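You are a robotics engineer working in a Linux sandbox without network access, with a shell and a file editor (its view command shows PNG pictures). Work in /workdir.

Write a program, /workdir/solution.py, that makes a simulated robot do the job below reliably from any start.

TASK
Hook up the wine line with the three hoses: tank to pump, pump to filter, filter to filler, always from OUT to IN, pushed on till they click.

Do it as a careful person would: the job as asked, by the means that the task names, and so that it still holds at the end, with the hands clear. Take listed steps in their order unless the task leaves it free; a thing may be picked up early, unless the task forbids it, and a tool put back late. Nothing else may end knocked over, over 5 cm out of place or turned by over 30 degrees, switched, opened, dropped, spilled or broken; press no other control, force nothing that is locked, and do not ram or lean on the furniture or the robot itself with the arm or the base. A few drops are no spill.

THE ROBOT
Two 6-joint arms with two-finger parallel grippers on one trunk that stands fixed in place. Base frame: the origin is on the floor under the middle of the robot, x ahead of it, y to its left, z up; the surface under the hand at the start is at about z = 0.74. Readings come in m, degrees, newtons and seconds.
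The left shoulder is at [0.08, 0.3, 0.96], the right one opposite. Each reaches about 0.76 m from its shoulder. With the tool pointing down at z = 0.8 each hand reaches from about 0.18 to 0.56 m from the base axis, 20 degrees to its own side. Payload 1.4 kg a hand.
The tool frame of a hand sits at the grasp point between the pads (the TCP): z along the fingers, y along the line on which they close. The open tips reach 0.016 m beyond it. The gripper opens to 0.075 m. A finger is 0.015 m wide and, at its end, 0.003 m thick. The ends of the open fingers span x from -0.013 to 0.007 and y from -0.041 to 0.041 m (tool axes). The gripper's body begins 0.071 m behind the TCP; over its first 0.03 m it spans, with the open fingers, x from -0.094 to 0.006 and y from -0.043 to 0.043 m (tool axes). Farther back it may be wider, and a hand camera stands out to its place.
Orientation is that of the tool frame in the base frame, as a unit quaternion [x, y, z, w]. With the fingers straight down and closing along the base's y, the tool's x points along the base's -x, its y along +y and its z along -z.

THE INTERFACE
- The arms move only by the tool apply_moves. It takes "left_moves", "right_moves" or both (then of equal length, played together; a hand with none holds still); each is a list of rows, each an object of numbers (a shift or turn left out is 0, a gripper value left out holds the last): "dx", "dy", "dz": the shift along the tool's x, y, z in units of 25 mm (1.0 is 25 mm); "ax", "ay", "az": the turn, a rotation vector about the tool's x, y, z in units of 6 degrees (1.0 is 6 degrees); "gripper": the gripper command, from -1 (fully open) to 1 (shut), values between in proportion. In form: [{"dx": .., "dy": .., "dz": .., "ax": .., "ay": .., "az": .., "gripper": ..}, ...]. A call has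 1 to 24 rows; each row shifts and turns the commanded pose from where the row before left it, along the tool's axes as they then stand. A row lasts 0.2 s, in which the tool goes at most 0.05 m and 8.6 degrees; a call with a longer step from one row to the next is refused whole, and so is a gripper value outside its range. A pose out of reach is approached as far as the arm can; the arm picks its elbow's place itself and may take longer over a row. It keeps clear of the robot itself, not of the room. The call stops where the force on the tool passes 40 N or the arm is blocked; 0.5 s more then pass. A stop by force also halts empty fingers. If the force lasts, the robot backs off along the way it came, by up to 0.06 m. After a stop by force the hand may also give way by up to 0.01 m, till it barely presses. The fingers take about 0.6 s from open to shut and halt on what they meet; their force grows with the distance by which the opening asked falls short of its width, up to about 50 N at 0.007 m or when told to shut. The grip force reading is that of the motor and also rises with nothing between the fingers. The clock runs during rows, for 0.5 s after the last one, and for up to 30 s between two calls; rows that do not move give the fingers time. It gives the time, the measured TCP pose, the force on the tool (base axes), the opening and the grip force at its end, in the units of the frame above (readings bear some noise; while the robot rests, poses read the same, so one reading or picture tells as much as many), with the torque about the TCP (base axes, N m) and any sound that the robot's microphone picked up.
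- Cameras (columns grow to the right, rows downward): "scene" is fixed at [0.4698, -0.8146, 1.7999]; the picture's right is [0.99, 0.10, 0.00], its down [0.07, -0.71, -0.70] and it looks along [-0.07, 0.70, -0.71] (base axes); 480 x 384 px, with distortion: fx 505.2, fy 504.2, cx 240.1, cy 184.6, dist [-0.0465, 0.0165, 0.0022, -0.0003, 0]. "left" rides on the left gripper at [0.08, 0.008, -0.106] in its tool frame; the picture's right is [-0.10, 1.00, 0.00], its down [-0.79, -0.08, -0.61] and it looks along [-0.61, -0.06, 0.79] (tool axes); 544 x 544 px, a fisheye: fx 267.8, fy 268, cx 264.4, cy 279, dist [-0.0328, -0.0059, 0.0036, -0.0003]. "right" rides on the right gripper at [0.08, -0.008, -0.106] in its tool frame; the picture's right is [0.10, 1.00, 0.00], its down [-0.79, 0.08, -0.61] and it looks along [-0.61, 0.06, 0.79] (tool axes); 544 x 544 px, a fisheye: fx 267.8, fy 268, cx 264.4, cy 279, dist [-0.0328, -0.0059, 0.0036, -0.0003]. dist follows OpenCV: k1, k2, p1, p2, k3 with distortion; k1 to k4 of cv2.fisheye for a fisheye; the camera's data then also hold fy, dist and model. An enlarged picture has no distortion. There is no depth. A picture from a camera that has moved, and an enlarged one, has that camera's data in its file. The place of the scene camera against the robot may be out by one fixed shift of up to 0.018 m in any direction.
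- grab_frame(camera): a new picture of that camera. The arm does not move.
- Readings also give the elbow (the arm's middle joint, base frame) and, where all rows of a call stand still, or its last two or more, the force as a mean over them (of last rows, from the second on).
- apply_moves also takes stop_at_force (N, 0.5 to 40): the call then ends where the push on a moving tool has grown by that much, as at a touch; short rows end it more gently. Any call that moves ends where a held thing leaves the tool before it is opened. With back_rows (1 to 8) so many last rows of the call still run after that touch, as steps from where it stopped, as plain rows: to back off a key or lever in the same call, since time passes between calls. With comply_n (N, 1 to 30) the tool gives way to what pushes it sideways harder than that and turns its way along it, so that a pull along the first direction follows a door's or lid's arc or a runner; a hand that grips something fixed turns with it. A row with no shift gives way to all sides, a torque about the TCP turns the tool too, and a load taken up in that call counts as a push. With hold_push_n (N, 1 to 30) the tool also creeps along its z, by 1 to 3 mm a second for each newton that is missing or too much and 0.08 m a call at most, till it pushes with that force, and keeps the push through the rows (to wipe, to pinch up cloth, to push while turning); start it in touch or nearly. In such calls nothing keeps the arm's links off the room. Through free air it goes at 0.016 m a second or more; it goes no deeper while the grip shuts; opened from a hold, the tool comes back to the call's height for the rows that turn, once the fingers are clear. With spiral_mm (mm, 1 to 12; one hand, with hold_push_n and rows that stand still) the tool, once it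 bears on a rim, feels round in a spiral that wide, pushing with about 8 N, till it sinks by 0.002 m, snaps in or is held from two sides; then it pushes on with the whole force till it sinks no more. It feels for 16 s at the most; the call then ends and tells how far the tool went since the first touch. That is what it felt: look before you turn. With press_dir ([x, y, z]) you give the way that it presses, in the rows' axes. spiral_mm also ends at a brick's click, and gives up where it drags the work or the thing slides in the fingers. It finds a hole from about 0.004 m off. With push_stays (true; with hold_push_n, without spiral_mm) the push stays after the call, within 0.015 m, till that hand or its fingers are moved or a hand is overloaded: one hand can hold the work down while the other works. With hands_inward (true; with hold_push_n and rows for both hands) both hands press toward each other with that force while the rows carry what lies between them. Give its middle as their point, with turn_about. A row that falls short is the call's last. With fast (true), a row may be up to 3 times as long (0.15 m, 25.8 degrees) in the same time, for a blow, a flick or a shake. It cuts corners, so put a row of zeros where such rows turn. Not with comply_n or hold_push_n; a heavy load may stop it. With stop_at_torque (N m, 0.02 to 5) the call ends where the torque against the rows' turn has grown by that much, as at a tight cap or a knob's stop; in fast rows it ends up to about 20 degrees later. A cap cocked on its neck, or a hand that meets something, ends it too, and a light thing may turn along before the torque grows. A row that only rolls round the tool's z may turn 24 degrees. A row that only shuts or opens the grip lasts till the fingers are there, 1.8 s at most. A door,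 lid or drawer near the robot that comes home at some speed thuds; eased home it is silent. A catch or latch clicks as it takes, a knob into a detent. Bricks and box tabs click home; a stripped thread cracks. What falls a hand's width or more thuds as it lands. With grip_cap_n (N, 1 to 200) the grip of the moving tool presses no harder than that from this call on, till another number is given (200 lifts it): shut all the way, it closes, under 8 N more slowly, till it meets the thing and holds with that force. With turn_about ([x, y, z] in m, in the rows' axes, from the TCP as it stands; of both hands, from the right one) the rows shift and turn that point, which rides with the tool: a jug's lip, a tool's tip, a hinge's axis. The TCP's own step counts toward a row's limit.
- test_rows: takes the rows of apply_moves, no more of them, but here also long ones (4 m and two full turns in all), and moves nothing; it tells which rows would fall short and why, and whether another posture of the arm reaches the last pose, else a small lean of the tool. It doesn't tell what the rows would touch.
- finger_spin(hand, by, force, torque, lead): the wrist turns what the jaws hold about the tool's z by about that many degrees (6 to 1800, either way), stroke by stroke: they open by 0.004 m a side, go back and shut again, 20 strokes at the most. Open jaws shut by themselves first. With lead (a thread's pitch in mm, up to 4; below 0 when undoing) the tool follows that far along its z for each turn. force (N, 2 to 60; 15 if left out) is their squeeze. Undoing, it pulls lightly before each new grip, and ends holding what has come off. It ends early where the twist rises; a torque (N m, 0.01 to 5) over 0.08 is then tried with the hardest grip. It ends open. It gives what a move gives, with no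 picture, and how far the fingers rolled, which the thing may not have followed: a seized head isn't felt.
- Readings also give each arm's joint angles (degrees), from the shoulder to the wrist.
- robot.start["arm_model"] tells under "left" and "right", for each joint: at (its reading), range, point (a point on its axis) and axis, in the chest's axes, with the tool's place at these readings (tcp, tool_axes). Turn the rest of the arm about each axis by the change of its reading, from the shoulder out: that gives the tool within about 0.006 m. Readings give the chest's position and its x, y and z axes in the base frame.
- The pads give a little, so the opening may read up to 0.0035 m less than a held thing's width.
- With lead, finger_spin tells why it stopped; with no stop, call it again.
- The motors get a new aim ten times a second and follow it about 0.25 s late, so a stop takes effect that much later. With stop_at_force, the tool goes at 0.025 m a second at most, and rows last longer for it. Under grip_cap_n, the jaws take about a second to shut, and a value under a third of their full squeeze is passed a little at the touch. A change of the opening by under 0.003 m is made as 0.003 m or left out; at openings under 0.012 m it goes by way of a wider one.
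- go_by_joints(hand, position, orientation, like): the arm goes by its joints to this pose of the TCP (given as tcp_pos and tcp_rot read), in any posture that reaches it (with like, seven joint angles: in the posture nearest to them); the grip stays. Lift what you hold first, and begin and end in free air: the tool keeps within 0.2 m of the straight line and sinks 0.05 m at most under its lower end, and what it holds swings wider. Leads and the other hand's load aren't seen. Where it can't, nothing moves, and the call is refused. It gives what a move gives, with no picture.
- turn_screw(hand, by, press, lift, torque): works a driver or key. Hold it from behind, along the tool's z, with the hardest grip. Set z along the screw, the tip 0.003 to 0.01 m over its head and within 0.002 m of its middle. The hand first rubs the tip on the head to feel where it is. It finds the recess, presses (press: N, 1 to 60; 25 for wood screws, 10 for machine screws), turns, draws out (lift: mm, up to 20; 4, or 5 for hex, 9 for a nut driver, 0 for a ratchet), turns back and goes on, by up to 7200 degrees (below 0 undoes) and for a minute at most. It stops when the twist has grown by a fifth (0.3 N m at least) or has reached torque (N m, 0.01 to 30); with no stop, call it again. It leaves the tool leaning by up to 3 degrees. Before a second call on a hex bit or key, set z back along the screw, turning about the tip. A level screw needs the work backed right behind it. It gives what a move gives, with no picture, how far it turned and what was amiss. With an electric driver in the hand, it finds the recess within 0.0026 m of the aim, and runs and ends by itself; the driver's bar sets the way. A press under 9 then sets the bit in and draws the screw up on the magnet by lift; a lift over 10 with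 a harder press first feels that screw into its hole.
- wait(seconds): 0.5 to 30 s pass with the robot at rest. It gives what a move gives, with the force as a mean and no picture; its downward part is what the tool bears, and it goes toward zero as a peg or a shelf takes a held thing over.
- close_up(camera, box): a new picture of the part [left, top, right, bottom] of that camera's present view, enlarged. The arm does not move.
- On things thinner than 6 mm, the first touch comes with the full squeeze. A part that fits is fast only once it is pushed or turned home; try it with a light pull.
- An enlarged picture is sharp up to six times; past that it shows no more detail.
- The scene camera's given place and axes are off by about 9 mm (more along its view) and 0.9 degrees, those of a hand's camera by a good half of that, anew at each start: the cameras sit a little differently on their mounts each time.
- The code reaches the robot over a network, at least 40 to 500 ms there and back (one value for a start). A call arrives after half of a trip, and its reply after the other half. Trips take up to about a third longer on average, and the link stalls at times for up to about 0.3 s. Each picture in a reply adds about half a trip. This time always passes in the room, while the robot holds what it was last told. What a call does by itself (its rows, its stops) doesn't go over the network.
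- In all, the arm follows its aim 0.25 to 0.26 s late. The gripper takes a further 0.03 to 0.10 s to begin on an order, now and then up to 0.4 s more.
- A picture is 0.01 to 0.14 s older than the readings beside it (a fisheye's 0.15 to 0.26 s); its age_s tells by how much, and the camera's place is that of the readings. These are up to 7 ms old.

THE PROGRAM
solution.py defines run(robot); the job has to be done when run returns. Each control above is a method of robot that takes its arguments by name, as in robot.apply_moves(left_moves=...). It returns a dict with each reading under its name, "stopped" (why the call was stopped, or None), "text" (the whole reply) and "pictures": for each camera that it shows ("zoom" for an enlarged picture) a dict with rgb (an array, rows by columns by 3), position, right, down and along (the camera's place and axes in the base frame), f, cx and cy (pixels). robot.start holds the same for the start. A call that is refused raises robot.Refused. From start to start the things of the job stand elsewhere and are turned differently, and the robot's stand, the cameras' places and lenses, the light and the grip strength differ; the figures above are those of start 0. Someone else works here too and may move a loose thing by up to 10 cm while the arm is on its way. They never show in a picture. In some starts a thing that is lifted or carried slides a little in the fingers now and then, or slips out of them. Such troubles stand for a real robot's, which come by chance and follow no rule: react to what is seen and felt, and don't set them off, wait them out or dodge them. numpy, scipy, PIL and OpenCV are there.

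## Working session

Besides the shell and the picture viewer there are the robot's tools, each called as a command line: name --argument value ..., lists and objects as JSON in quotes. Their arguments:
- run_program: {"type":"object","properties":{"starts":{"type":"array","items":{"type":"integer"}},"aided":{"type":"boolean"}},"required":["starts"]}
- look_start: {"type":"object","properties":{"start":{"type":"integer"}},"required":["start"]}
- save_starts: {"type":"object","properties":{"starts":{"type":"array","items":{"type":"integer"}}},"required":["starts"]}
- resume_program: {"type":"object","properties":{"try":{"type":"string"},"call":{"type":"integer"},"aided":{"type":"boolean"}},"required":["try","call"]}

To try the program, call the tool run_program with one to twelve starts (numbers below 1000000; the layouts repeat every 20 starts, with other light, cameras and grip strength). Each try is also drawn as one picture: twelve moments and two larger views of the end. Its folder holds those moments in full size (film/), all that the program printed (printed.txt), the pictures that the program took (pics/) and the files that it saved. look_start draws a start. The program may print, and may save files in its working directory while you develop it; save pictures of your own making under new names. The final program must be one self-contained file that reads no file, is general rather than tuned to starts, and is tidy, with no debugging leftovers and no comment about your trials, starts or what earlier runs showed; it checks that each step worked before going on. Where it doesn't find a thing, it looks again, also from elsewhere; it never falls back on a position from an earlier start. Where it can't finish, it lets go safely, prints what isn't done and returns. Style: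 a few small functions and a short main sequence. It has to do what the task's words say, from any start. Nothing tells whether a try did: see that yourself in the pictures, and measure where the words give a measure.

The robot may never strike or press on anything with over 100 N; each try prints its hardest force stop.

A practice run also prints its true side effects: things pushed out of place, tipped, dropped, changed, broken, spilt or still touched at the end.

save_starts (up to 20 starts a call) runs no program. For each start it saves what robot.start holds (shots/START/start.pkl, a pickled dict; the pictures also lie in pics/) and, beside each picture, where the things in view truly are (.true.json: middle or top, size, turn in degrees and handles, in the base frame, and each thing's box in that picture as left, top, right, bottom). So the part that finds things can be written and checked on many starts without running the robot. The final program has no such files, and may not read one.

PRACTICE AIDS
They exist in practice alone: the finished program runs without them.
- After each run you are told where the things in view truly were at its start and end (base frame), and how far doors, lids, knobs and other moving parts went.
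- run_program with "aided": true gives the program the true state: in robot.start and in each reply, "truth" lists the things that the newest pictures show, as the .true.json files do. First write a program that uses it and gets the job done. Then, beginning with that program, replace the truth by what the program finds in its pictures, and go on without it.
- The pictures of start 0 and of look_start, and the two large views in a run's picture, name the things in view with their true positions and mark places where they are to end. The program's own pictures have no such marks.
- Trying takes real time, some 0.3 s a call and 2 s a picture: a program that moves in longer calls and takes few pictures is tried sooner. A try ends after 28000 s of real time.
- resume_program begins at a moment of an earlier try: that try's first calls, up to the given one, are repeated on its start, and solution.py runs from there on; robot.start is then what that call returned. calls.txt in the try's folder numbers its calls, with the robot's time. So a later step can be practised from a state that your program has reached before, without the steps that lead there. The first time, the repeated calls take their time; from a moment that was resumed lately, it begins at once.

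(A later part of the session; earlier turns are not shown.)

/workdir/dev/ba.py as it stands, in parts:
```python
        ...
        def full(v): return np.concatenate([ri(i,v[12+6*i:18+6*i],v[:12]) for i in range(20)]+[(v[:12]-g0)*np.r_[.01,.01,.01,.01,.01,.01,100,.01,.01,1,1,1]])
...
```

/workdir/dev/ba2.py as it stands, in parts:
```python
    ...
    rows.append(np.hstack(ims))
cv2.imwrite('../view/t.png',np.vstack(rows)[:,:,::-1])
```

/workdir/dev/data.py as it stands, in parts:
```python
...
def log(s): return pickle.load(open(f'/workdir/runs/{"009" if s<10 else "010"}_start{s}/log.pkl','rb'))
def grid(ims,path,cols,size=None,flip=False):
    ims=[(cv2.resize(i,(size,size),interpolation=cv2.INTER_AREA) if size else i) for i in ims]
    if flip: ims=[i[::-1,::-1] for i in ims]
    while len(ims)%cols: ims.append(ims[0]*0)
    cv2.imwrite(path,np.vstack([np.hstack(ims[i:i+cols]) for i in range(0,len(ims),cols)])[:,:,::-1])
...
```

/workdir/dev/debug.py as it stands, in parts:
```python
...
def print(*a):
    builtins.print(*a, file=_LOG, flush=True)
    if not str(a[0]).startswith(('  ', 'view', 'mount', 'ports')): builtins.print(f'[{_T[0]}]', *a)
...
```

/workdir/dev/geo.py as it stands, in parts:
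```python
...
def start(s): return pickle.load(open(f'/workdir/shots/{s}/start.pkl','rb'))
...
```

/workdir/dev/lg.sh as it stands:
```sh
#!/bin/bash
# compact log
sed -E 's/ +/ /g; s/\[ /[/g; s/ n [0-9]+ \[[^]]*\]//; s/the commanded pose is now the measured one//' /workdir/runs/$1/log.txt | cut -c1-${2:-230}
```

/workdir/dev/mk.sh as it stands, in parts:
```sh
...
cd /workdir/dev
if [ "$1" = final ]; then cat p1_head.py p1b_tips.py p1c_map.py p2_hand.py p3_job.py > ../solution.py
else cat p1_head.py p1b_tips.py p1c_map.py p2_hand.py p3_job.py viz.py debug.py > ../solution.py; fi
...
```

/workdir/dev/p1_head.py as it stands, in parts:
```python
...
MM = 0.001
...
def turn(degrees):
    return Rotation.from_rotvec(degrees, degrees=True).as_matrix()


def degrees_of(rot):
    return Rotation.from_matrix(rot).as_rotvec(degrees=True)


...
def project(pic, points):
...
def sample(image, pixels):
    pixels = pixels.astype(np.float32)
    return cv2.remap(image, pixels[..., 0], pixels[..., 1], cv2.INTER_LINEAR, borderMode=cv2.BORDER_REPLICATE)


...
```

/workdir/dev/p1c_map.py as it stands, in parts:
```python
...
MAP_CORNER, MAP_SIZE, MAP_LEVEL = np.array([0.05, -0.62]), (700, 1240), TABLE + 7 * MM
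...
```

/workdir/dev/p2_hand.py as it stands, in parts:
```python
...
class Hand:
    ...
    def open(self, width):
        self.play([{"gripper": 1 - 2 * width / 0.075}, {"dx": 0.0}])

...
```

```bash
cd /workdir; dev/lg.sh 012_start1 | head -120; cat dev/exp4.py dev/exp3.py; cat runs/012_start1/calls.txt | sed -n 150,165p
```

```text
mount left [83.8 7. -111. ]
mount right [82. -4.4 -106.8]
 fronts [('TANK', 0.98, [515, 270, 805], [-2.8, -3.4, 4.7])]
 fronts [('PUMP', 0.95, [532, 66, 815], [-2.9, -3.1, 4.2])]
 fronts [('FILTER', 0.96, [518, -147, 806], [2.0, -3.0, -0.5]), ('PUMP', 0.98, [520, 73, 813], [2.0, -2.5, -0.4])]
 fronts [('FILLER', 0.96, [516, -352, 799], [1.8, -2.6, -0.9])]
ports {'TANK OUT': [512, 263], 'PUMP OUT': [512, 103], 'PUMP IN': [512, 37], 'FILTER IN': [509, -118], 'FILTER OUT': [509, -184], 'FILLER IN': [512, -355]}
 fronts [('TANK', 0.98, [519, 279, 801], [0.1, -3.3, 4.4])]
 fronts [('PUMP', 0.98, [535, 74, 800], [-0.0, -3.2, 4.2])]
view t=44.0 [(0, [322, 102], 28, 2, 18, 231), (1, [358, -184], -8, 5, 23, 392), (2, [398, -52], 28, 0, 18, 130), (3, [424, 150], -4, 4, 6, 387), (4, [438, 320], -4, 3, 6, 106), (5, [340, -356], -8, 1, 23, 379), (6, [268, 614], -18
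 fronts [('TANK', 1.0, [514, 275, 803], [-1.6, -3.8, 4.8])]
 coupling t=58.2 [455.2 327.8 757.8] [-0.1 -2.4 -0.6] moved [-1.7 9.2 8.9] 0.91
 coupling t=60.9 [455.3 328. 757.8] [-0.2 -2.9 -0.5] moved [0.1 0.2 -0. ] 0.87
 coupling t=62.7 [453.6 327.3 757.7] [-0.1 -2.4 -0.7] moved [-1.8 -0.7 -0.1] 0.84
 ! t=69.6 left stopped=stopped in row 5 (left hand): the held thing left the tool;  heard=None F=[-0.4, 0.4, -0.6]
TANK OUT: the left hand was stopped: stopped in row 5 (left hand): the held thing left the tool; 
 fronts [('TANK', 0.98, [521, 282, 801], [0.6, -3.1, 4.3])]
 fronts [('PUMP', 0.98, [537, 77, 799], [0.5, -3.1, 4.2])]
view t=76.6 [(0, [322, 102], 28, 3, 16, 253), (1, [446, 318], -4, 2, 6, 100), (2, [424, 148], -4, 1, 6, 386), (3, [398, -52], 28, 0, 17, 126), (4, [358, -184], -8, 5, 22, 392), (5, [342, -358], -12, 4, 22, 366), (6, [266, 614], -1
 fronts [('TANK', 1.0, [514, 276, 803], [-1.6, -3.9, 4.8])]
 coupling t=90.5 [460.5 326.4 757.8] [-0.2 -2.6 -0.2] moved [-4.4 9.8 8.9] 0.89
 coupling t=93.2 [460.7 326.9 758.1] [-0.2 -2.9 -0.1] moved [0.2 0.4 0.3] 0.87
 coupling t=95.0 [460.5 326.6 758.1] [-0.2 -2.9 -0.4] moved [-0.2 -0.3 -0.1] 0.87
 dock t=105.0 mouth [-56.8 0.4 -4.5] rot [0.2 6.2 0. ] held [19.4 0.4 2.7] [0.2 6.2 0. ] 0.62 F [-3.1 -0.3 2.2]
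 dock t=107.0 mouth [-33.8 0.1 0.9] rot [-0.4 -5.4 0.3] held [19.6 0.2 5.5] [0.2 0.5 0. ] 0.82 F [-3.2 0.4 2.5]
 dock t=108.7 mouth [-24.1 -0.2 1.4] rot [0.2 -0.9 0.2] held [19.7 0.3 5.8] [0.2 0.3 0.1] 0.88 F [-1. -0.3 -1.6]
 dock t=110.5 mouth [-24.3 -0.2 0.7] rot [0.1 -0. -0. ] held [19.8 0.1 5.6] [0.2 0.4 -0. ] 0.8 F [-1.5 -0.4 -1.6]
 dock t=112.7 mouth [-19.4 -0.4 1.2] rot [-0.1 -0.4 -0. ] held [20.2 0.3 5.8] [0.2 0. 0.1] 0.84 F [-3.9 0.2 1.8]
 dock t=114.8 mouth [-17.8 0.2 0.6] rot [0.1 0.2 0. ] held [19.7 -0. 5.9] [0.2 0.3 -0.1] 0.86 F [-6.9 0.1 4. ]
 dock t=117.0 mouth [-13.9 0.1 0.5] rot [0.1 0.2 0. ] held [19.9 0.4 6. ] [0.2 0.1 0. ] 0.87 F [-8.9 -0.1 6.9]
 dock t=119.2 mouth [-12.7 0.1 0.6] rot [0.2 0.6 -0. ] held [19.7 0.1 5.5] [0.2 0.2 -0.1] 0.81 F [-14. 0.4 10.9]
 dock t=121.5 mouth [-12.2 0.1 0.7] rot [0.5 -3.5 -0.1] held [19.4 -0. 7.5] [0.2 -4.8 -0.2] 0.84 F [-17.1 0.8 15. ]
 dock t=123.6 mouth [-12.1 0. 0.8] rot [0.6 -4.2 -0.2] held [19.3 -0.1 8. ] [0.2 -6.2 -0.3] 0.86 F [-21.6 0.2 20.7]
 ! t=125.6 left stopped=stopped in row 4 (left hand): the force on the tool passed its limit at 42 N (the readings are from after the stop);  heard=None F=[-2.3, -1.0, 7.9]
 dock t=125.6 mouth [-11.9 0. 1. ] rot [0.8 -5.6 -0.1] held [19. 0.1 9.1] [0.2 -8.9 -0.2] 0.8 F [-2.3 -1. 7.9]
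 dock t=129.5 mouth [-25.4 0.8 -1.7] rot [0.5 -4.3 -0.3] held [19.2 0.1 8.3] [0.2 -6.8 -0.2] 0.81 F [3.7 -0.2 -3.4]
 dock t=131.3 mouth [-37.5 0.3 0. ] rot [0.3 0.1 0.1] held [19.2 0.3 8.5] [0.2 -6.9 -0.1] 0.76 F [1.6 -0.4 -3.2]
 dock t=133.1 mouth [-23.7 0.6 2. ] rot [0.2 -0.3 0.3] held [19.2 0.1 8.5] [0.2 -6.9 -0.2] 0.76 F [-3.9 -0.1 1.4]
 dock t=134.9 mouth [-24.6 -0.1 -0.5] rot [-0.3 0.3 0.1] held [19.2 0.5 8.5] [0.2 -7. -0. ] 0.81 F [-3.7 0.3 1.1]
 dock t=137.0 mouth [-20.6 -0.1 0.1] rot [-0.2 0.4 0.1] held [19.1 0.2 8.3] [0.2 -6.8 -0.1] 0.76 F [-4.3 -0.2 1.4]
 dock t=139.2 mouth [-19.8 -0.1 -0.4] rot [-0. 0.9 0.1] held [19.2 0. 8.4] [0.2 -6.9 -0.2] 0.77 F [-6.9 0.2 3.9]
 dock t=141.4 mouth [-19.9 -0.1 -0.4] rot [0.1 1.7 0.2] held [19.1 0.1 8.5] [0.2 -7.1 -0.2] 0.73 F [-12.6 -0.7 10.9]
 dock t=145.0 mouth [-26.3 0.6 -2.9] rot [-0.1 0.3 0. ] held [19.9 0. 8.5] [0.2 -7.7 -0.2] 0.78 F [3.8 -0.5 -1.7]
 dock t=146.7 mouth [-35.3 0.5 -0.7] rot [0.2 0.3 -0.2] held [19.3 0.1 8.7] [0.2 -7.3 -0.2] 0.8 F [4.2 0.2 -2.5]
 dock t=148.6 mouth [-22.9 -1.3 3.5] rot [-0.2 -0.5 -0. ] held [19.2 0.4 8.4] [0.2 -7.2 -0. ] 0.79 F [-3.9 0.3 1.2]
 dock t=150.3 mouth [-24.1 -0.4 0.1] rot [-0. -0.1 -0. ] held [19.1 0.1 8.2] [0.2 -7.1 -0.2] 0.79 F [-1.6 0. 0.4]
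 dock t=152.5 mouth [-20.6 -0.7 -0.3] rot [-0.1 -0.2 0. ] held [19.2 0.1 8.5] [0.2 -7.2 -0.2] 0.78 F [-4.3 -0. 1.4]
 dock t=154.7 mouth [-17.5 0.1 0.7] rot [-0.1 -0.1 0.2] held [19.2 0.2 8.5] [0.2 -7.3 -0.2] 0.78 F [-7. -0.1 4.3]
 dock t=156.8 mouth [-16.1 0. 0.6] rot [0. 0.5 0.1] held [19.3 0.1 8.3] [0.2 -7.3 -0.3] 0.81 F [-9.8 -0.3 7.9]
 dock t=158.9 mouth [-14.3 0. 0.6] rot [0.1 0.6 0. ] held [19.2 -0.1 8.5] [0.2 -7.4 -0.3] 0.81 F [-23.8 1.7 10.7]
 ! t=160.8 left stopped=stopped in row 4 (left hand): the force on the tool passed its limit at 41 N (the readings are from after the stop);  heard=None F=[-6.1, 0.3, 7.4]
 dock t=160.8 mouth [-16.3 0. 0.8] rot [0.1 1.6 -0.3] held [19.1 0.1 8.5] [0.2 -7.3 -0.2] 0.82 F [-6.1 0.3 7.4]
 dock t=164.2 mouth [-24.2 0.7 -1.3] rot [-0. 0.6 -0.4] held [19.5 -0.1 8.4] [0.2 -7.6 -0.3] 0.83 F [4. -0.2 -3.3]
TANK OUT: no click at TANK OUT
 fronts [('TANK', 0.99, [516, 275, 800], [-0.3, -3.3, 4.5])]
 fronts [('PUMP', 0.77, [532, 70, 801], [-0.5, -3.2, 4.3])]
view t=177.1 [(0, [322, 102], 24, 4, 14, 241), (1, [424, 148], 12, 2, 6, 246), (2, [390, 264], 0, 1, 7, 52), (3, [358, -184], -8, 5, 23, 392), (4, [398, -52], 24, 0, 14, 102), (5, [340, -356], -8, 3, 24, 385), (6, [270, 614], -180
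 fronts [('TANK', 1.0, [514, 275, 803], [-1.6, -3.8, 4.7])]
 coupling t=191.1 [407.7 268. 759.6] [-0. -2.9 1.2] moved [-1.3 4. 10.7] 0.93
 coupling t=193.8 [408. 269.2 759. ] [-0. -3.4 1.4] moved [0.4 1.3 -0.7] 0.86
 coupling t=195.6 [406.7 269.5 759.1] [-0. -3.3 1.4] moved [-1.3 0.3 0.2] 0.87
 dock t=205.3 mouth [-56. 1.5 -0.3] rot [-0.2 0. 0.7] held [20.6 -0.2 6.6] [-0. 0.2 -0.3] 0.83 F [-2.7 -0.2 1.9]
 dock t=207.2 mouth [-33.1 0.1 1.9] rot [-0.3 -0.4 0.4] held [19.9 0.2 6.5] [-0. 0.6 -0.2] 0.85 F [-3.5 0.1 1.7]
 dock t=209.0 mouth [-24.9 -0.2 0. ] rot [0. -0.3 0.1] held [20.1 0.3 6.7] [-0. 0.4 -0.2] 0.9 F [-3.5 -0.1 1.6]
 dock t=211.1 mouth [-21.3 -0.4 -0.1] rot [0.1 -0.1 0.1] held [19.9 -0.1 6.6] [-0. 0.6 -0.3] 0.83 F [-3.5 -0.3 1. ]
 dock t=213.3 mouth [-18.8 -0.3 0. ] rot [0.2 -0.2 0.2] held [20.5 0.1 6.7] [-0. 0. -0.2] 0.82 F [-10.8 -0.5 8.3]
 dock t=215.5 mouth [-19.6 -0.2 0.1] rot [0.4 0.9 -0.2] held [19.9 0.5 6.5] [-0. 0.5 -0.1] 0.89 F [-20.9 -0.6 18.9]
 dock t=219.0 mouth [-26.9 0.7 -3.4] rot [0.3 0.4 -0.3] held [20.3 0.2 6.8] [-0. 0.2 -0.2] 0.84 F [3.5 -0.6 -3.5]
 dock t=220.8 mouth [-34.9 1.5 -0.5] rot [0.1 0.1 -0.5] held [20.1 0.1 6.7] [-0. 0.3 -0.3] 0.85 F [3.5 -0.4 -2.5]
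 dock t=222.5 mouth [-23. -0.1 3.8] rot [-0.1 -0.4 -0.1] held [20. 0.3 6.7] [-0. 0.4 -0.2] 0.8 F [-3.1 1.5 1.3]
 dock t=224.3 mouth [-24.7 0.1 -0.9] rot [0. 0.1 0. ] held [19.9 0.2 6.7] [-0. 0.3 -0.2] 0.84 F [-3.5 1.4 1.9]
 dock t=226.4 mouth [-20.2 -0.5 0.2] rot [-0. -0.3 0.1] held [20. -0. 7.] [-0. 0.2 -0.3] 0.86 F [-3.5 1. 1.7]
 dock t=228.6 mouth [-19.5 -0.4 -0.1] rot [0.2 0.4 0.3] held [20.1 0.2 6.6] [-0. 0.4 -0.2] 0.8 F [-12.1 1.1 9.1]
 dock t=230.7 mouth [-19.2 -0.4 -0.2] rot [0.3 0.8 0.4] held [20.4 0.2 6.8] [-0. -0.1 -0.2] 0.84 F [-21.7 1. 19.4]
 dock t=234.6 mouth [-27.3 0.6 -4. ] rot [0.3 0.3 0.2] held [20. -0.1 6.5] [-0. 0.2 -0.3] 0.83 F [4. -0.6 -2.7]
 dock t=236.3 mouth [-33.7 1.2 0.1] rot [0.2 -0.4 0. ] held [20.3 -0. 6.6] [-0. -0.1 -0.3] 0.87 F [3.6 -0.1 -3. ]
 dock t=238.1 mouth [-23.8 -0.9 4.5] rot [-0.1 -0.3 0.1] held [19.9 -0. 6.4] [-0. 0.3 -0.2] 0.83 F [-3.6 0.4 1.9]
 dock t=239.8 mouth [-25.4 -0.8 -0.7] rot [-0. -0.1 0.1] held [20.2 0.1 6.4] [-0. 0. -0.2] 0.86 F [-1.6 -0.3 2.6]
 dock t=241.9 mouth [-20.4 -0.4 0.6] rot [-0.1 -0.3 0.2] held [19.9 -0. 6.6] [-0. 0.2 -0.3] 0.86 F [-3.5 -0.2 1.5]
 dock t=244.1 mouth [-16.8 0.1 0.5] rot [-0.1 -0.6 0.3] held [20.4 0.2 6.7] [-0. -0.2 -0.2] 0.85 F [-7.9 0.6 5.6]
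 dock t=246.3 mouth [-15.1 0.1 0.5] rot [-0.2 0. 0.3] held [19.8 0.2 6.6] [-0. 0.2 -0.2] 0.83 F [-8.4 -0.2 6.8]
 dock t=248.5 mouth [-12.8 0.1 0.6] rot [-0.1 0.3 0.3] held [20. 0.1 7. ] [-0. -0. -0.3] 0.83 F [-14.4 1.1 12.2]
 dock t=250.6 mouth [-11. 0.1 0.5] rot [-0. 0.7 0.3] held [20.1 0.5 6.7] [-0. -0.1 -0.1] 0.86 F [-19. -0.3 17.5]
 ! t=252.8 left stopped=None heard=snap F=[-18.1, 0.3, 18.2]
 dock t=252.8 mouth [-7. 0.1 0.4] rot [-0.1 0.9 0.3] held [19.9 0.2 6.8] [-0. -0.1 -0.3] 0.83 F [-18.8 1.1 17.8]
 fronts [('TANK', 0.96, [519, 277, 801], [0.1, -3.3, 4.3])]
 fronts [('PUMP', 0.98, [534, 73, 801], [-0.0, -3.3, 4.1])]
view t=262.0 [(0, [322, 114], 28, 1, 16, 260), (1, [398, -40], 24, 0, 16, 105), (2, [428, 156], 16, 3, 12, 249), (3, [524, 284], 0, 2, 13, 40), (4, [358, -172], -4, 5, 20, 383), (5, [340, -344], -8, 4, 20, 383)] {'TANK OUT': 3}
 fronts [('PUMP', 0.99, [514, 60, 807], [-3.9, -3.6, 4.3])]
 coupling t=275.3 [448.9 150.5 759. ] [0.7 -2.8 24.8] moved [2.6 -10.8 10.1] 0.36
PUMP IN: the coupling is not where it was
 fronts [('TANK', 0.97, [521, 282, 801], [0.5, -3.2, 4.3])]
 fronts [('PUMP', 0.98, [537, 78, 799], [0.5, -3.1, 4.3])]
view t=283.5 [(0, [322, 112], 24, 3, 17, 280), (1, [426, 156], 16, 2, 11, 251), (2, [522, 280], 0, 1, 11, 41), (3, [398, -40], 28, 0, 18, 103), (4, [360, -174], -8, 5, 22, 395), (5, [342, -346], -12, 4, 22, 376)] {'TANK OUT': 2}
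 fronts [('PUMP', 0.99, [514, 60, 807], [-3.9, -3.6, 4.3])]
 coupling t=297.2 [446.9 148.5 760.9] [0.6 -3.1 19.4] moved [2.6 -12.7 12. ] 0.95
 coupling t=299.9 [444.9 146.5 759.5] [0.8 -3.7 18.9] moved [-2. -2.1 -1.4] 0.87
 coupling t=301.6 [443.6 148.4 759.1] [0.8 -3.7 19.1] moved [-1.3 2. -0.4] 0.85
 dock t=312.1 mouth [-53.6 -1.1 2.1] rot [0.1 0.4 -0.1] held [19.4 0.1 6.2] [0.3 0.9 -0.3] 0.87 F [-3.5 3.3 1.6]
 dock t=314.1 mouth [-34.3 -1.1 -0. ] rot [-0.1 0. -0.1] held [19.5 0.3 6.4] [0.3 0.6 -0.2] 0.87 F [-3.4 2.9 1.6]
 dock t=315.8 mouth [-25.2 -0.6 -0.1] rot [-0.2 0.1 -0. ] held [19.2 0.2 6.3] [0.3 0.8 -0.2] 0.85 F [-4. 3.5 1.9]
 dock t=318.0 mouth [-20.3 -0.7 1.2] rot [-0.4 -0.4 0.1] held [19.5 0.3 6.2] [0.3 0.6 -0.2] 0.84 F [-3.6 3.2 1.4]
 dock t=320.1 mouth [-18.7 -0.4 -0.1] rot [0.2 0.2 0.1] held [19.3 0.1 6.3] [0.3 0.8 -0.2] 0.87 F [-7.7 3.9 5.1]
 dock t=322.3 mouth [-18.8 -0.4 -0.1] rot [0.9 1. -0.3] held [19.3 -0.2 6.3] [0.3 0.8 -0.4] 0.88 F [-11.8 4.5 8.9]
 dock t=324.5 mouth [-18.5 -0.3 -0.2] rot [1.3 1.2 -0.3] held [19.5 0.4 6.5] [0.3 0.6 -0.1] 0.86 F [-16.1 3.2 12.4]
 dock t=328.2 mouth [-21.1 1.3 -2.3] rot [0.2 -0. -0.3] held [19.3 0.3 6.3] [0.3 0.7 -0.2] 0.88 F [3.5 -3.1 -1.5]
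 dock t=329.9 mouth [-36.1 0.5 -1.3] rot [-0.1 0.4 -0.2] held [19.2 0.2 6.1] [0.3 0.9 -0.2] 0.85 F [3.4 -3.2 -2.5]
 dock t=331.8 mouth [-25.6 -2.1 3.8] rot [-0.6 -0.6 0.3] held [19.7 0.1 6.3] [0.3 0.5 -0.3] 0.84 F [-3.9 3.5 1.4]
 dock t=333.5 mouth [-23.7 0.1 0.7] rot [0. -0.2 0.2] held [19.6 0.4 6.5] [0.3 0.4 -0.2] 0.85 F [-3.7 3.1 1.2]
 dock t=335.7 mouth [-20.4 0.1 -0.3] rot [0.2 0. 0.3] held [19.3 0.1 6.5] [0.3 0.7 -0.2] 0.85 F [-3.2 2.6 1.2]
 dock t=337.9 mouth [-19.1 -0.3 -0.3] rot [0.5 0.4 0.1] held [19.1 0.1 6.5] [0.3 0.7 -0.2] 0.81 F [-7.8 4.6 5.8]
 dock t=340.1 mouth [-18.8 -0.3 -0.3] rot [1.1 0.8 0.1] held [19.4 0. 6.2] [0.3 0.6 -0.2] 0.85 F [-13. 4.2 9.3]
 dock t=343.9 mouth [-23.2 2.8 -4.4] rot [0.6 0. -0. ] held [19.5 0.2 6.3] [0.3 0.4 -0.1] 0.87 F [4. -3.5 -2.8]
 dock t=345.7 mouth [-35.9 1.2 0.2] rot [0.1 0.4 -0.3] held [19.1 0.1 6.3] [0.3 0.7 -0.2] 0.86 F [3.8 -3.3 -2.5]
 dock t=347.5 mouth [-26.3 -3.6 3.5] rot [-0.5 -0.5 0.3] held [19.5 -0.1 6.2] [0.3 0.5 -0.3] 0.86 F [-3.9 3.5 1.5]
 dock t=349.3 mouth [-22.6 -0.4 1. ] rot [-0.1 -0.1 0.5] held [19.2 0.3 6.5] [0.3 0.6 -0.2] 0.83 F [-3.5 3. 1.6]
 dock t=351.4 mouth [-18.7 -0.2 0.7] rot [-0.2 -0.3 0.6] held [19.6 0.2 6.5] [0.3 0.4 -0.2] 0.86 F [-3.7 3. 1.3]
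 dock t=353.6 mouth [-16.6 -0. 0.5] rot [0.1 0. 0.4] held [19.3 0.2 6.3] [0.3 0.6 -0.2] 0.86 F [-7.8 3.7 4.8]
 dock t=355.8 mouth [-15.5 -0. 0.4] rot [0.5 0.4 0.3] held [19.3 0.3 6.5] [0.3 0.5 -0.1] 0.89 F [-9.4 3.5 7.2]
 dock t=357.9 mouth [-13.1 -0. 0.5] rot [0.9 0.8 0.2] held [19.1 0.3 6.3] [0.3 0.6 -0.2] 0.82 F [-12.4 4.1 9.5]

def jac(robot, h, q, point):
    m = ARM[h.side]; origin, rot = np.array([0, 0, 0.96]), np.eye(3); cols = []
    for at, now, p, a in zip(m['at'], q, m['point'], m['axis']):
        axis, pivot = rot @ a, origin + rot @ p
        cols.append(np.r_[np.cross(axis, point - pivot), axis]); spin = turn(axis * (now - at))
        origin, rot = pivot + spin @ (origin - pivot), spin @ rot
    return np.array(cols).T
def _run(robot):
    h, d = restore(robot, 'left', [83.8, 7, -111], ('TANK', ('OUT',)), 'OUT', [512, 263, 790], [514, 275, 803], [-1.6, -3.9, 4.7], [20.1, 0.3, 6.7])
    h.play([{'dx': 0.0}] * 4, hold_push_n=8, spiral_mm=3, press_dir=(X @ h.pose[1]).tolist())
    r = h.play([{'dx': 0.0}] * 3); rec = [(np.zeros(6), r)]
    for v in ([3,0,0,0,0,0],[3,0,2,0,0,0],[0,0,3,0,0,0],[0,0,0,0,-1,0],[0,0,-2,0,0,0],[0,0,0,0,1,0],[0,3,0,0,0,0],[0,3,0,0,0,0],[0,-6,0,0,0,0],[0,-6,0,0,0,0],[0,6,0,0,0,0],[0,0,0,0,0,2],[0,0,0,0,0,-4],[0,0,0,0,0,2],[0,0,0,3,0,0],[0,0,0,-6,0,0],[0,0,0,3,0,0],[-4,0,0,0,0,0]):
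        v = np.array(v, float); r = h.play(h.rows_to((h.pose[0] + v[:3] * MM, turn(v[3:]) @ h.pose[1]), 0.002) + [{'dx': 0.0}] * 2); rec.append((v, r))
    pickle.dump(rec, open('rec.pkl', 'wb'))

import pickle
def run(robot):
    log={}
    for side,s in (('left',1),('right',-1)):
        h=Hand(robot,side)
        def keep(name,pic): log[side,name]=dict(pic=pic,pose=h.pose,width=h.width)
        h.move((np.array([0.32,s*0.25,0.86]),tool_rot(0)))
        keep('tip75',h.look(place(h.pose,0.014*Z),0.06))
        h.open(0.036)
        keep('tip36',h.look(place(h.pose,0.014*Z),0.036))
        h.open(0.075)
        h.move((np.array([0.34,s*0.2,0.95]),tool_rot(42)))
        for i,y in enumerate((0.33,0.10)):
            keep('front%d'%i,h.look(np.array([0.55,s*y,0.82]),0.17))
        h.move((np.array([0.33,s*0.15,1.03]),tool_rot(10)))
        keep('top',robot.grab_frame(camera=side)['pictures'][side])
        keep('topz0',h.look(np.array([0.35,s*0.30,0.74]),0.30))
        keep('topz1',h.look(np.array([0.35,s*0.0,0.74]),0.30))
    pickle.dump(log,open('log.pkl','wb'))
150 199.0 s apply_moves
151 200.6 s apply_moves
152 202.3 s apply_moves
153 203.8 s apply_moves
154 205.3 s apply_moves
155 205.5 s close_up
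156 207.2 s apply_moves
157 207.4 s close_up
158 209.0 s apply_moves
159 209.2 s close_up
160 211.1 s apply_moves
161 211.3 s close_up
162 213.3 s apply_moves
163 213.5 s close_up
164 215.5 s apply_moves
165 215.7 s close_up
```

View /workdir/start0/pics/000_scene.png

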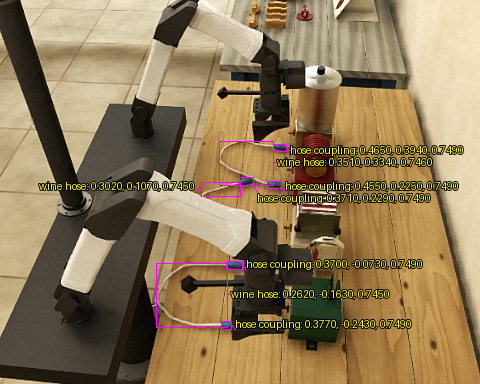

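```bash
cd /workdir; cat > dev/t8.py <<'E'
import pickle, numpy as np
exec(open('/workdir/dev/p1_head.py').read())
np.set_printoptions(suppress=True, precision=2, linewidth=200)
rec = pickle.load(open('/workdir/runs/015_start1/rec.pkl','rb'))
st = pickle.load(open('/workdir/shots/1/start.pkl','rb'))
ARM = st['arm_model']
print({k:(np.array(v).round(3).tolist()) for k,v in ARM['left'].items()})
print(rec[1][1].keys())
def jac(side, q, point):
    m = ARM[side]; origin, rot = np.array([0, 0, 0.96]), np.eye(3); cols = []
    for at, now, p, a in zip(m['at'], q, m['point'], m['axis']):
        axis, pivot = rot @ a, origin + rot @ p
        cols.append(np.r_[np.cross(axis, point - pivot), axis]); spin = turn(axis * (now - at))
        origin, rot = pivot + spin @ (origin - pivot), spin @ rot
    return np.array(cols).T
r0 = rec[0][1]; cum=np.zeros(6)
for v, r in rec:
    cum+=v
    p = np.array(r['left_tcp_pos']); q=np.array(r['left_joint angles']); J = jac('left', q, p)
    R=Rotation.from_quat(r['left_tcp_rot']).as_matrix(); R0=Rotation.from_quat(r0['left_tcp_rot']).as_matrix()
    F = np.r_[r.get('left_mean force') or r['left_ft_force'], r['left_moment']]
    d=np.r_[(p-r0['left_tcp_pos'])*1000, degrees_of(R@R0.T)]
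    lag=(cum-d)*np.r_[[1e-3]*3,[np.pi/180]*3]
    print(v.astype(int), 'F',F, 'tau', J.T@F, 'lag', np.degrees(np.linalg.pinv(J)@lag))
print(q, J)
E
python3 dev/t8.py
```

```text
Traceback (most recent call last):
  File "/workdir/dev/t8.py", line 7, in <module>
    print({k:(np.array(v).round(3).tolist()) for k,v in ARM['left'].items()})
              ~~~~~~~~~~~~~~~~~^^^
numpy._core._exceptions._UFuncOutputCastingError: Cannot cast ufunc 'multiply' output from dtype('float64') to dtype('bool') with casting rule 'same_kind'
```

```bash
cd /workdir; sed -i 's/^print({k:(np.array(v).*$/print(ARM["left"])/' dev/t8.py; python3 dev/t8.py
```

```text
{'at': [-0.03, 26.99, 0.0, 92.77, 59.83, 90.2, -0.35], 'range': [[-148.0, 173.0], [-88.0, 118.0], [0.0, 0.0], [2.0, 175.0], [-88.0, 88.0], [2.0, 178.0], [-118.0, 118.0]], 'point': [[0.06, 0.3, -0.0409], [0.08, 0.3, 0.0], [0.08, 0.3, 0.0], [0.1998, 0.3, 0.2352], [0.4423, 0.3002, 0.1657], [0.4823, 0.3002, 0.092], [0.4431, 0.3003, 0.0564]], 'axis': [[0.0, 0.0, -1.0], [-0.0005, 1.0, 0.0], [0.0, 0.0, 0.0], [-0.0005, 1.0, 0.0], [-0.0005, 1.0, 0.0], [1.0, 0.0005, 0.0071], [-0.007, -0.0035, 1.0]], 'slides': [False, False, False, False, False, False, False], 'tcp': [0.4, 0.301, -0.0749], 'tool_axes': [[-1.0, 0.0056, -0.007], [0.0055, 1.0, 0.0036], [0.007, 0.0035, -1.0]]}
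dict_keys(['stopped', 'text', 'clock', 'left_tcp_pos', 'left_tcp_rot', 'left_ft_force', 'left_mean force', 'left_moment', 'left_grip_width', 'left_finger_force', 'left_joint angles', 'left_elbow', 'right_tcp_pos', 'right_tcp_rot', 'right_ft_force', 'right_mean force', 'right_moment', 'right_grip_width', 'right_finger_force', 'right_joint angles', 'right_elbow', "left joints allow a turn about the tool's z of", 'chest position', 'chest axes', 'stops so far', 'truth', 'pictures'])
[0 0 0 0 0 0] F [-1.85 -0.4   3.21  0.    0.02  0.04] tau [ 0.18 -0.97  0.   -0.21 -0.08 -0.02  0.04] lag [0. 0. 0. 0. 0. 0. 0.]
[3 0 0 0 0 0] F [-11.45   0.46   8.82  -0.03  -0.12   0.  ] tau [ 0.18 -1.84  0.    1.83  0.93  0.06 -0.03] lag [-0.08  0.27 -0.   -0.26 -0.44 -0.11 -0.05]
[3 0 2 0 0 0] F [-11.34  -0.05   9.3   -0.02  -0.2    0.02] tau [ 0.36 -2.14  0.    1.54  0.79  0.01  0.  ] lag [-0.05  0.24 -0.   -0.36 -0.92 -0.08  0.05]
[0 0 3 0 0 0] F [-5.78 -0.35  1.57  0.02 -0.14  0.08] tau [ 0.25  0.11  0.    1.67  0.8  -0.01  0.04] lag [ 0.01 -0.16  0.   -0.19 -0.94  0.09  0.03]
[ 0  0  0  0 -1  0] F [-0.41 -0.61  0.38 -0.01 -0.06  0.01] tau [ 0.25 -0.16  0.   -0.04 -0.05 -0.1   0.04] lag [ 0.12 -0.11 -0.   -0.14 -1.15  0.21 -0.04]
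[ 0  0 -2  0  0  0] F [-5.41  0.14  6.69 -0.04  0.09 -0.03] tau [ 0.15 -1.72  0.    0.25  0.23 -0.01 -0.02] lag [ 0.02  0.19  0.   -0.11 -1.48  0.18  0.  ]
[0 0 0 0 1 0] F [-9.11  0.05  5.06 -0.01 -0.15  0.03] tau [ 0.24 -0.76  0.    1.96  0.98  0.01  0.01] lag [ 0.16  0.21  0.   -0.44 -0.76  0.38  0.08]
[0 3 0 0 0 0] F [-10.45  -1.3    8.11   0.    -0.16   0.04] tau [ 0.81 -1.79  0.    1.53  0.79 -0.2   0.07] lag [ 0.17  0.09  0.   -0.12 -1.17  0.94 -0.13]
[0 3 0 0 0 0] F [-6.79 -2.2   7.74 -0.02 -0.07  0.  ] tau [ 1.11 -2.12  0.    0.25  0.19 -0.39  0.1 ] lag [-0.04  0.05 -0.   -0.14 -1.06  1.25 -0.34]
[ 0 -6  0  0  0  0] F [-11.42   1.18   8.79  -0.06  -0.15  -0.07] tau [-0.04 -1.86  0.    1.82  0.96  0.08 -0.08] lag [ 0.17  0.14  0.   -0.19 -1.14  0.86  0.26]
[ 0 -6  0  0  0  0] F [-10.02   1.67   6.85  -0.03  -0.11  -0.02] tau [-0.32 -1.26  0.    1.9   1.01  0.24 -0.09] lag [ 0.41  0.13 -0.   -0.17 -1.22  0.19  0.75]
[0 6 0 0 0 0] F [-5.86 -0.94  8.18 -0.01 -0.03  0.  ] tau [ 0.57 -2.38  0.   -0.17  0.01 -0.12  0.03] lag [ 0.01  0.06 -0.   -0.04 -1.32 -0.01  0.07]
[0 0 0 0 0 2] F [-9.23  1.11  6.67 -0.05 -0.14 -0.1 ] tau [-0.06 -1.36  0.    1.58  0.82  0.1  -0.11] lag [-0.05  0.12 -0.   -0.16 -1.05  0.41  0.36]
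[ 0  0  0  0  0 -4] F [-7.08 -0.37  7.8  -0.08 -0.13  0.04] tau [ 0.34 -2.15  0.    0.34  0.2  -0.08  0.09] lag [-0.13 -0.03  0.   -0.17 -0.88 -0.55 -0.46]
[0 0 0 0 0 2] F [-7.54  0.47  6.98 -0.04 -0.05 -0.13] tau [ 0.17 -1.65  0.    0.89  0.5  -0.04 -0.1 ] lag [ 0.23  0.03  0.   -0.31 -0.67  0.7   0.52]
[0 0 0 3 0 0] F [-6.32  0.57  2.67 -0.02 -0.02  0.01] tau [-0.04 -0.11  0.    1.71  0.89  0.09 -0.03] lag [ 0.09  0.22  0.   -0.15 -1.17  0.63 -0.26]
[ 0  0  0 -6  0  0] F [-5.88  0.23  4.37  0.05 -0.16  0.02] tau [ 0.07 -0.98  0.    0.89  0.43  0.06 -0.04] lag [-0.13  0.01  0.   -0.08 -0.99 -0.41  0.63]
[0 0 0 3 0 0] F [-7.24  0.87  5.98 -0.11 -0.14  0.01] tau [-0.13 -1.4   0.    0.98  0.5   0.07  0.03] lag [ 0.15  0.01  0.   -0.14 -0.93  0.77 -0.21]
[-4  0  0  0  0  0] F [ 2.38 -0.16 -0.09 -0.07  0.03 -0.03] tau [ 0.02 -0.31  0.   -0.9  -0.44 -0.08  0.04] lag [ 0.07 -0.4  -0.   -0.05  0.25  0.5  -0.15]
[  6.4  21.9   0.  133.6 -20.8  96.8   8.8] [[-0.03 -0.15  0.   -0.4  -0.2   0.01  0.  ]
 [-0.41  0.02  0.    0.04  0.02  0.17 -0.04]
 [-0.   -0.39 -0.   -0.3  -0.14  0.01  0.  ]
 [ 0.    0.11  0.    0.11  0.11  0.7  -0.71]
 [ 0.    0.99  0.    0.99  0.99 -0.08 -0.04]
 [-1.    0.    0.    0.   -0.    0.71  0.7 ]]
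```

```bash
cd /workdir; cat dev/geo.py dev/data.py dev/t7.py; ls view | tail -30; python3 - <<'E'
import json
d=json.load(open('/workdir/shots/3/pics/000_scene.true.json'))
print(json.dumps(d)[:2500])
E
```

```text
import numpy as np, cv2, pickle, json
from scipy.spatial.transform import Rotation as Rot
def axes(p): return np.array([p['right'],p['down'],p['along']],float).T
def rays(p,px):
    px=np.asarray(px,float).reshape(-1,1,2)
    K=np.array([[p['f'],0,p['cx']],[0,p.get('fy',p['f']),p['cy']],[0,0,1.]])
    m=p.get('model')
    if m=='fisheye':
        xy=(px[:,0]-[p['cx'],p['cy']])/[p['f'],p.get('fy',p['f'])]
        rd=np.linalg.norm(xy,axis=1)+1e-12; th=rd.copy(); k=p['dist']
        for _ in range(10): th=rd/(1+k[0]*th**2+k[1]*th**4+k[2]*th**6+k[3]*th**8)
        d=np.c_[xy/rd[:,None]*np.sin(th)[:,None],np.cos(th)]
    else:
        xy=cv2.undistortPoints(px,K,np.asarray(p.get('dist',np.zeros(5)),float))[:,0]
        d=np.c_[xy,np.ones(len(xy))]; d/=np.linalg.norm(d,axis=1)[:,None]
    return d@axes(p).T
def project(p,X):
    c=(np.asarray(X,float).reshape(-1,3)-p['position'])@axes(p)
    if p.get('model')=='fisheye':
        r=np.hypot(c[:,0],c[:,1])+1e-12; th=np.arctan2(r,c[:,2]); k=p['dist']
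        rd=th*(1+k[0]*th**2+k[1]*th**4+k[2]*th**6+k[3]*th**8)
        xy=c[:,:2]/r[:,None]*rd[:,None]
    else:
        xy=c[:,:2]/c[:,2:]
        if 'dist' in p and len(p['dist'])==5:
            k1,k2,p1,p2,k3=p['dist']; r2=(xy**2).sum(1); x,y=xy.T; s=1+k1*r2+k2*r2**2+k3*r2**3
            xy=np.c_[x*s+2*p1*x*y+p2*(r2+2*x*x), y*s+p1*(r2+2*y*y)+2*p2*x*y]
    return xy*[p['f'],p.get('fy',p['f'])]+[p['cx'],p['cy']]
def onz(p,px,z):
    d=rays(p,px); return p['position']+d*((z-p['position'][2])/d[:,2])[:,None]
def start(s): return pickle.load(open(f'/workdir/shots/{s}/start.pkl','rb'))
def truth(s):
    th={}
    for c in ['scene','left','right']:
        for t in json.load(open(f'/workdir/shots/{s}/pics/000_{c}.true.json'))['things']:
            th[(t['name'],tuple(t['centre']))]=t
    return list(th.values())
def topview(p,z=0.745,res=0.001,x=(0.15,0.75),y=(-0.55,0.55)):
    X,Y=np.meshgrid(np.arange(x[1],x[0],-res),np.arange(y[1],y[0],-res),indexing='ij')
    uv=project(p,np.c_[X.ravel(),Y.ravel(),np.full(X.size,z)]).astype(np.float32).reshape(*X.shape,2)
    return cv2.remap(p['rgb'],uv[...,0],uv[...,1],cv2.INTER_LINEAR)
import pickle,glob,numpy as np,cv2
np.set_printoptions(suppress=True,precision=1,linewidth=200)
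def log(s): return pickle.load(open(f'/workdir/runs/{"009" if s<10 else "010"}_start{s}/log.pkl','rb'))
def grid(ims,path,cols,size=None,flip=False):
    ims=[(cv2.resize(i,(size,size),interpolation=cv2.INTER_AREA) if size else i) for i in ims]
    if flip: ims=[i[::-1,::-1] for i in ims]
    while len(ims)%cols: ims.append(ims[0]*0)
    cv2.imwrite(path,np.vstack([np.hstack(ims[i:i+cols]) for i in range(0,len(ims),cols)])[:,:,::-1])
import json,os
def zoom_at(run,t):
    calls=[float(l.split()[1]) for l in open(f'/workdir/runs/{run}/calls.txt') if 'close_up' in l]
    k=int(np.argmin([abs(c-t-0.2) for c in calls])); f=sorted(glob.glob(f'/workdir/runs/{run}/pics/*_zoom.png'),key=lambda s:int(os.path.basename(s).split('_')[0]))[k]
    p={a:(np.array(b) if isinstance(b,list) else b) for a,b in json.load(open(f[:-3]+'json')).items()}; p['rgb']=cv2.imread(f)[:,:,::-1].copy(); return p
from data import *
import geo
exec(open('p1_head.py').read()+open('exp4.py').read())
ARM=geo.start(1)['arm_model']
class H: side='left'
rec=pickle.load(open('../runs/015_start1/rec.pkl','rb')); idx=[0,1,3,4,5,6]
A=[];B=[]; lag=np.zeros(6)
for (_,a),(v,b) in zip(rec,rec[1:]):
    J=jac(0,H,b['left_joint angles'],np.array(b['left_tcp_pos']))[:,idx]
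    Ra,Rb=[Rotation.from_quat(r['left_tcp_rot']).as_matrix() for r in (a,b)]
    moved=np.r_[np.array(b['left_tcp_pos'])-a['left_tcp_pos'],np.radians(degrees_of(Rb@Ra.T))]
    lag=lag+np.linalg.solve(J,np.r_[v[:3]*MM,np.radians(v[3:])]-moved)
    W=np.r_[b.get('left_mean force',b['left_ft_force']),b['left_moment']]
    A.append(lag); B.append(-J.T@W); print(v,W,b['stopped'],b.get('heard'),moved[:3]*1000,np.degrees(moved[3:]))
A=np.array(A);B=np.array(B)
for i in range(6):
    k=np.polyfit(A[:,i],B[:,i],1); print(i,k,np.std(B[:,i]).round(3),np.std(B[:,i]-np.polyval(k,A[:,i])).round(3))
hands0.png
hands12.png
hands16.png
hands4.png
hands8.png
s.png
scenes0.png
scenes10.png
t.png
top.png
tops.png
{"time_s": 0.0, "things": [{"name": "wine hose", "centre": [0.328, 0.254, 0.745], "corners": [[0.414, 0.346, 0.749], [0.281, 0.307, 0.743], [0.298, 0.189, 0.743], [0.428, 0.177, 0.749]], "top_z": 0.749, "box": [293, 196, 366, 247]}, {"name": "hose coupling", "centre": [0.432, 0.348, 0.749], "size": [0.018, 0.018, 0.038], "yaw": -85.0, "tilt": 90, "foot_top_z": [0.74, 0.758]}, {"name": "hose coupling", "centre": [0.446, 0.178, 0.749], "size": [0.018, 0.018, 0.038], "yaw": -85.0, "tilt": 90, "foot_top_z": [0.74, 0.758], "box": [287, 246, 297, 262]}, {"name": "wine hose", "centre": [0.304, -0.057, 0.745], "corners": [[0.328, 0.066, 0.749], [0.237, -0.037, 0.743], [0.313, -0.129, 0.743], [0.43, -0.07, 0.749]], "top_z": 0.749, "box": [199, 151, 268, 213]}, {"name": "hose coupling", "centre": [0.342, 0.077, 0.749], "size": [0.018, 0.018, 0.038], "yaw": -53.0, "tilt": 90, "foot_top_z": [0.74, 0.758], "box": [265, 196, 274, 212]}, {"name": "hose coupling", "centre": [0.444, -0.059, 0.749], "size": [0.018, 0.018, 0.038], "yaw": -53.0, "tilt": 90, "foot_top_z": [0.74, 0.758], "box": [204, 213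, 213, 228]}, {"name": "wine hose", "centre": [0.33, -0.358, 0.745], "corners": [[0.364, -0.237, 0.749], [0.264, -0.332, 0.743], [0.333, -0.43, 0.743], [0.454, -0.381, 0.749]], "top_z": 0.749, "box": [96, 125, 161, 181]}, {"name": "hose coupling", "centre": [0.38, -0.227, 0.749], "size": [0.018, 0.018, 0.038], "yaw": -58.0, "tilt": 90, "foot_top_z": [0.74, 0.758], "box": [157, 170, 165, 185]}, {"name": "hose coupling", "centre": [0.469, -0.372, 0.749], "size": [0.018, 0.018, 0.038], "yaw": -58.0, "tilt": 90, "foot_top_z": [0.74, 0.758], "box": [96, 181, 104, 196]}]}
```

```bash
cd /workdir/dev; cat > t9.py <<'E'
from data import *
import geo
exec(open('p1_head.py').read()+open('p1b_tips.py').read()+open('p1c_map.py').read())
ims=[]
for s in range(20):
    L=log(s); 
    if s==0: print(L.keys())
    pics=[L[k]['pic'] for k in L if k[1].startswith('topz')]
    grid_ = np.dstack([*(np.indices(MAP_SIZE) * MM + MAP_CORNER[:, None, None]), np.full(MAP_SIZE, MAP_LEVEL)])
    rgb, inside = np.full((*MAP_SIZE, 3), 128, np.uint8), np.zeros(MAP_SIZE)
    for pic in pics:
        px = project(pic, grid_); m = np.minimum(px, 543 - px).min(2); rgb[m > inside] = sample(pic['rgb'], px)[m > inside]; inside = np.maximum(inside, m)
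    im=cv2.resize(rgb[::-1,::-1][50:560,100:1140],None,fx=0.46,fy=0.46,interpolation=cv2.INTER_AREA).copy(); cv2.putText(im,str(s),(3,18),0,0.7,(255,255,0),2); ims.append(im)
grid(ims,'../view/t.png',4)
E
python3 t9.py
```

```text
dict_keys([('left', 'tip75'), ('left', 'tip36'), ('left', 'front0'), ('left', 'front1'), ('left', 'top'), ('left', 'topz0'), ('left', 'topz1'), ('right', 'tip75'), ('right', 'tip36'), ('right', 'front0'), ('right', 'front1'), ('right', 'top'), ('right', 'topz0'), ('right', 'topz1')])
```

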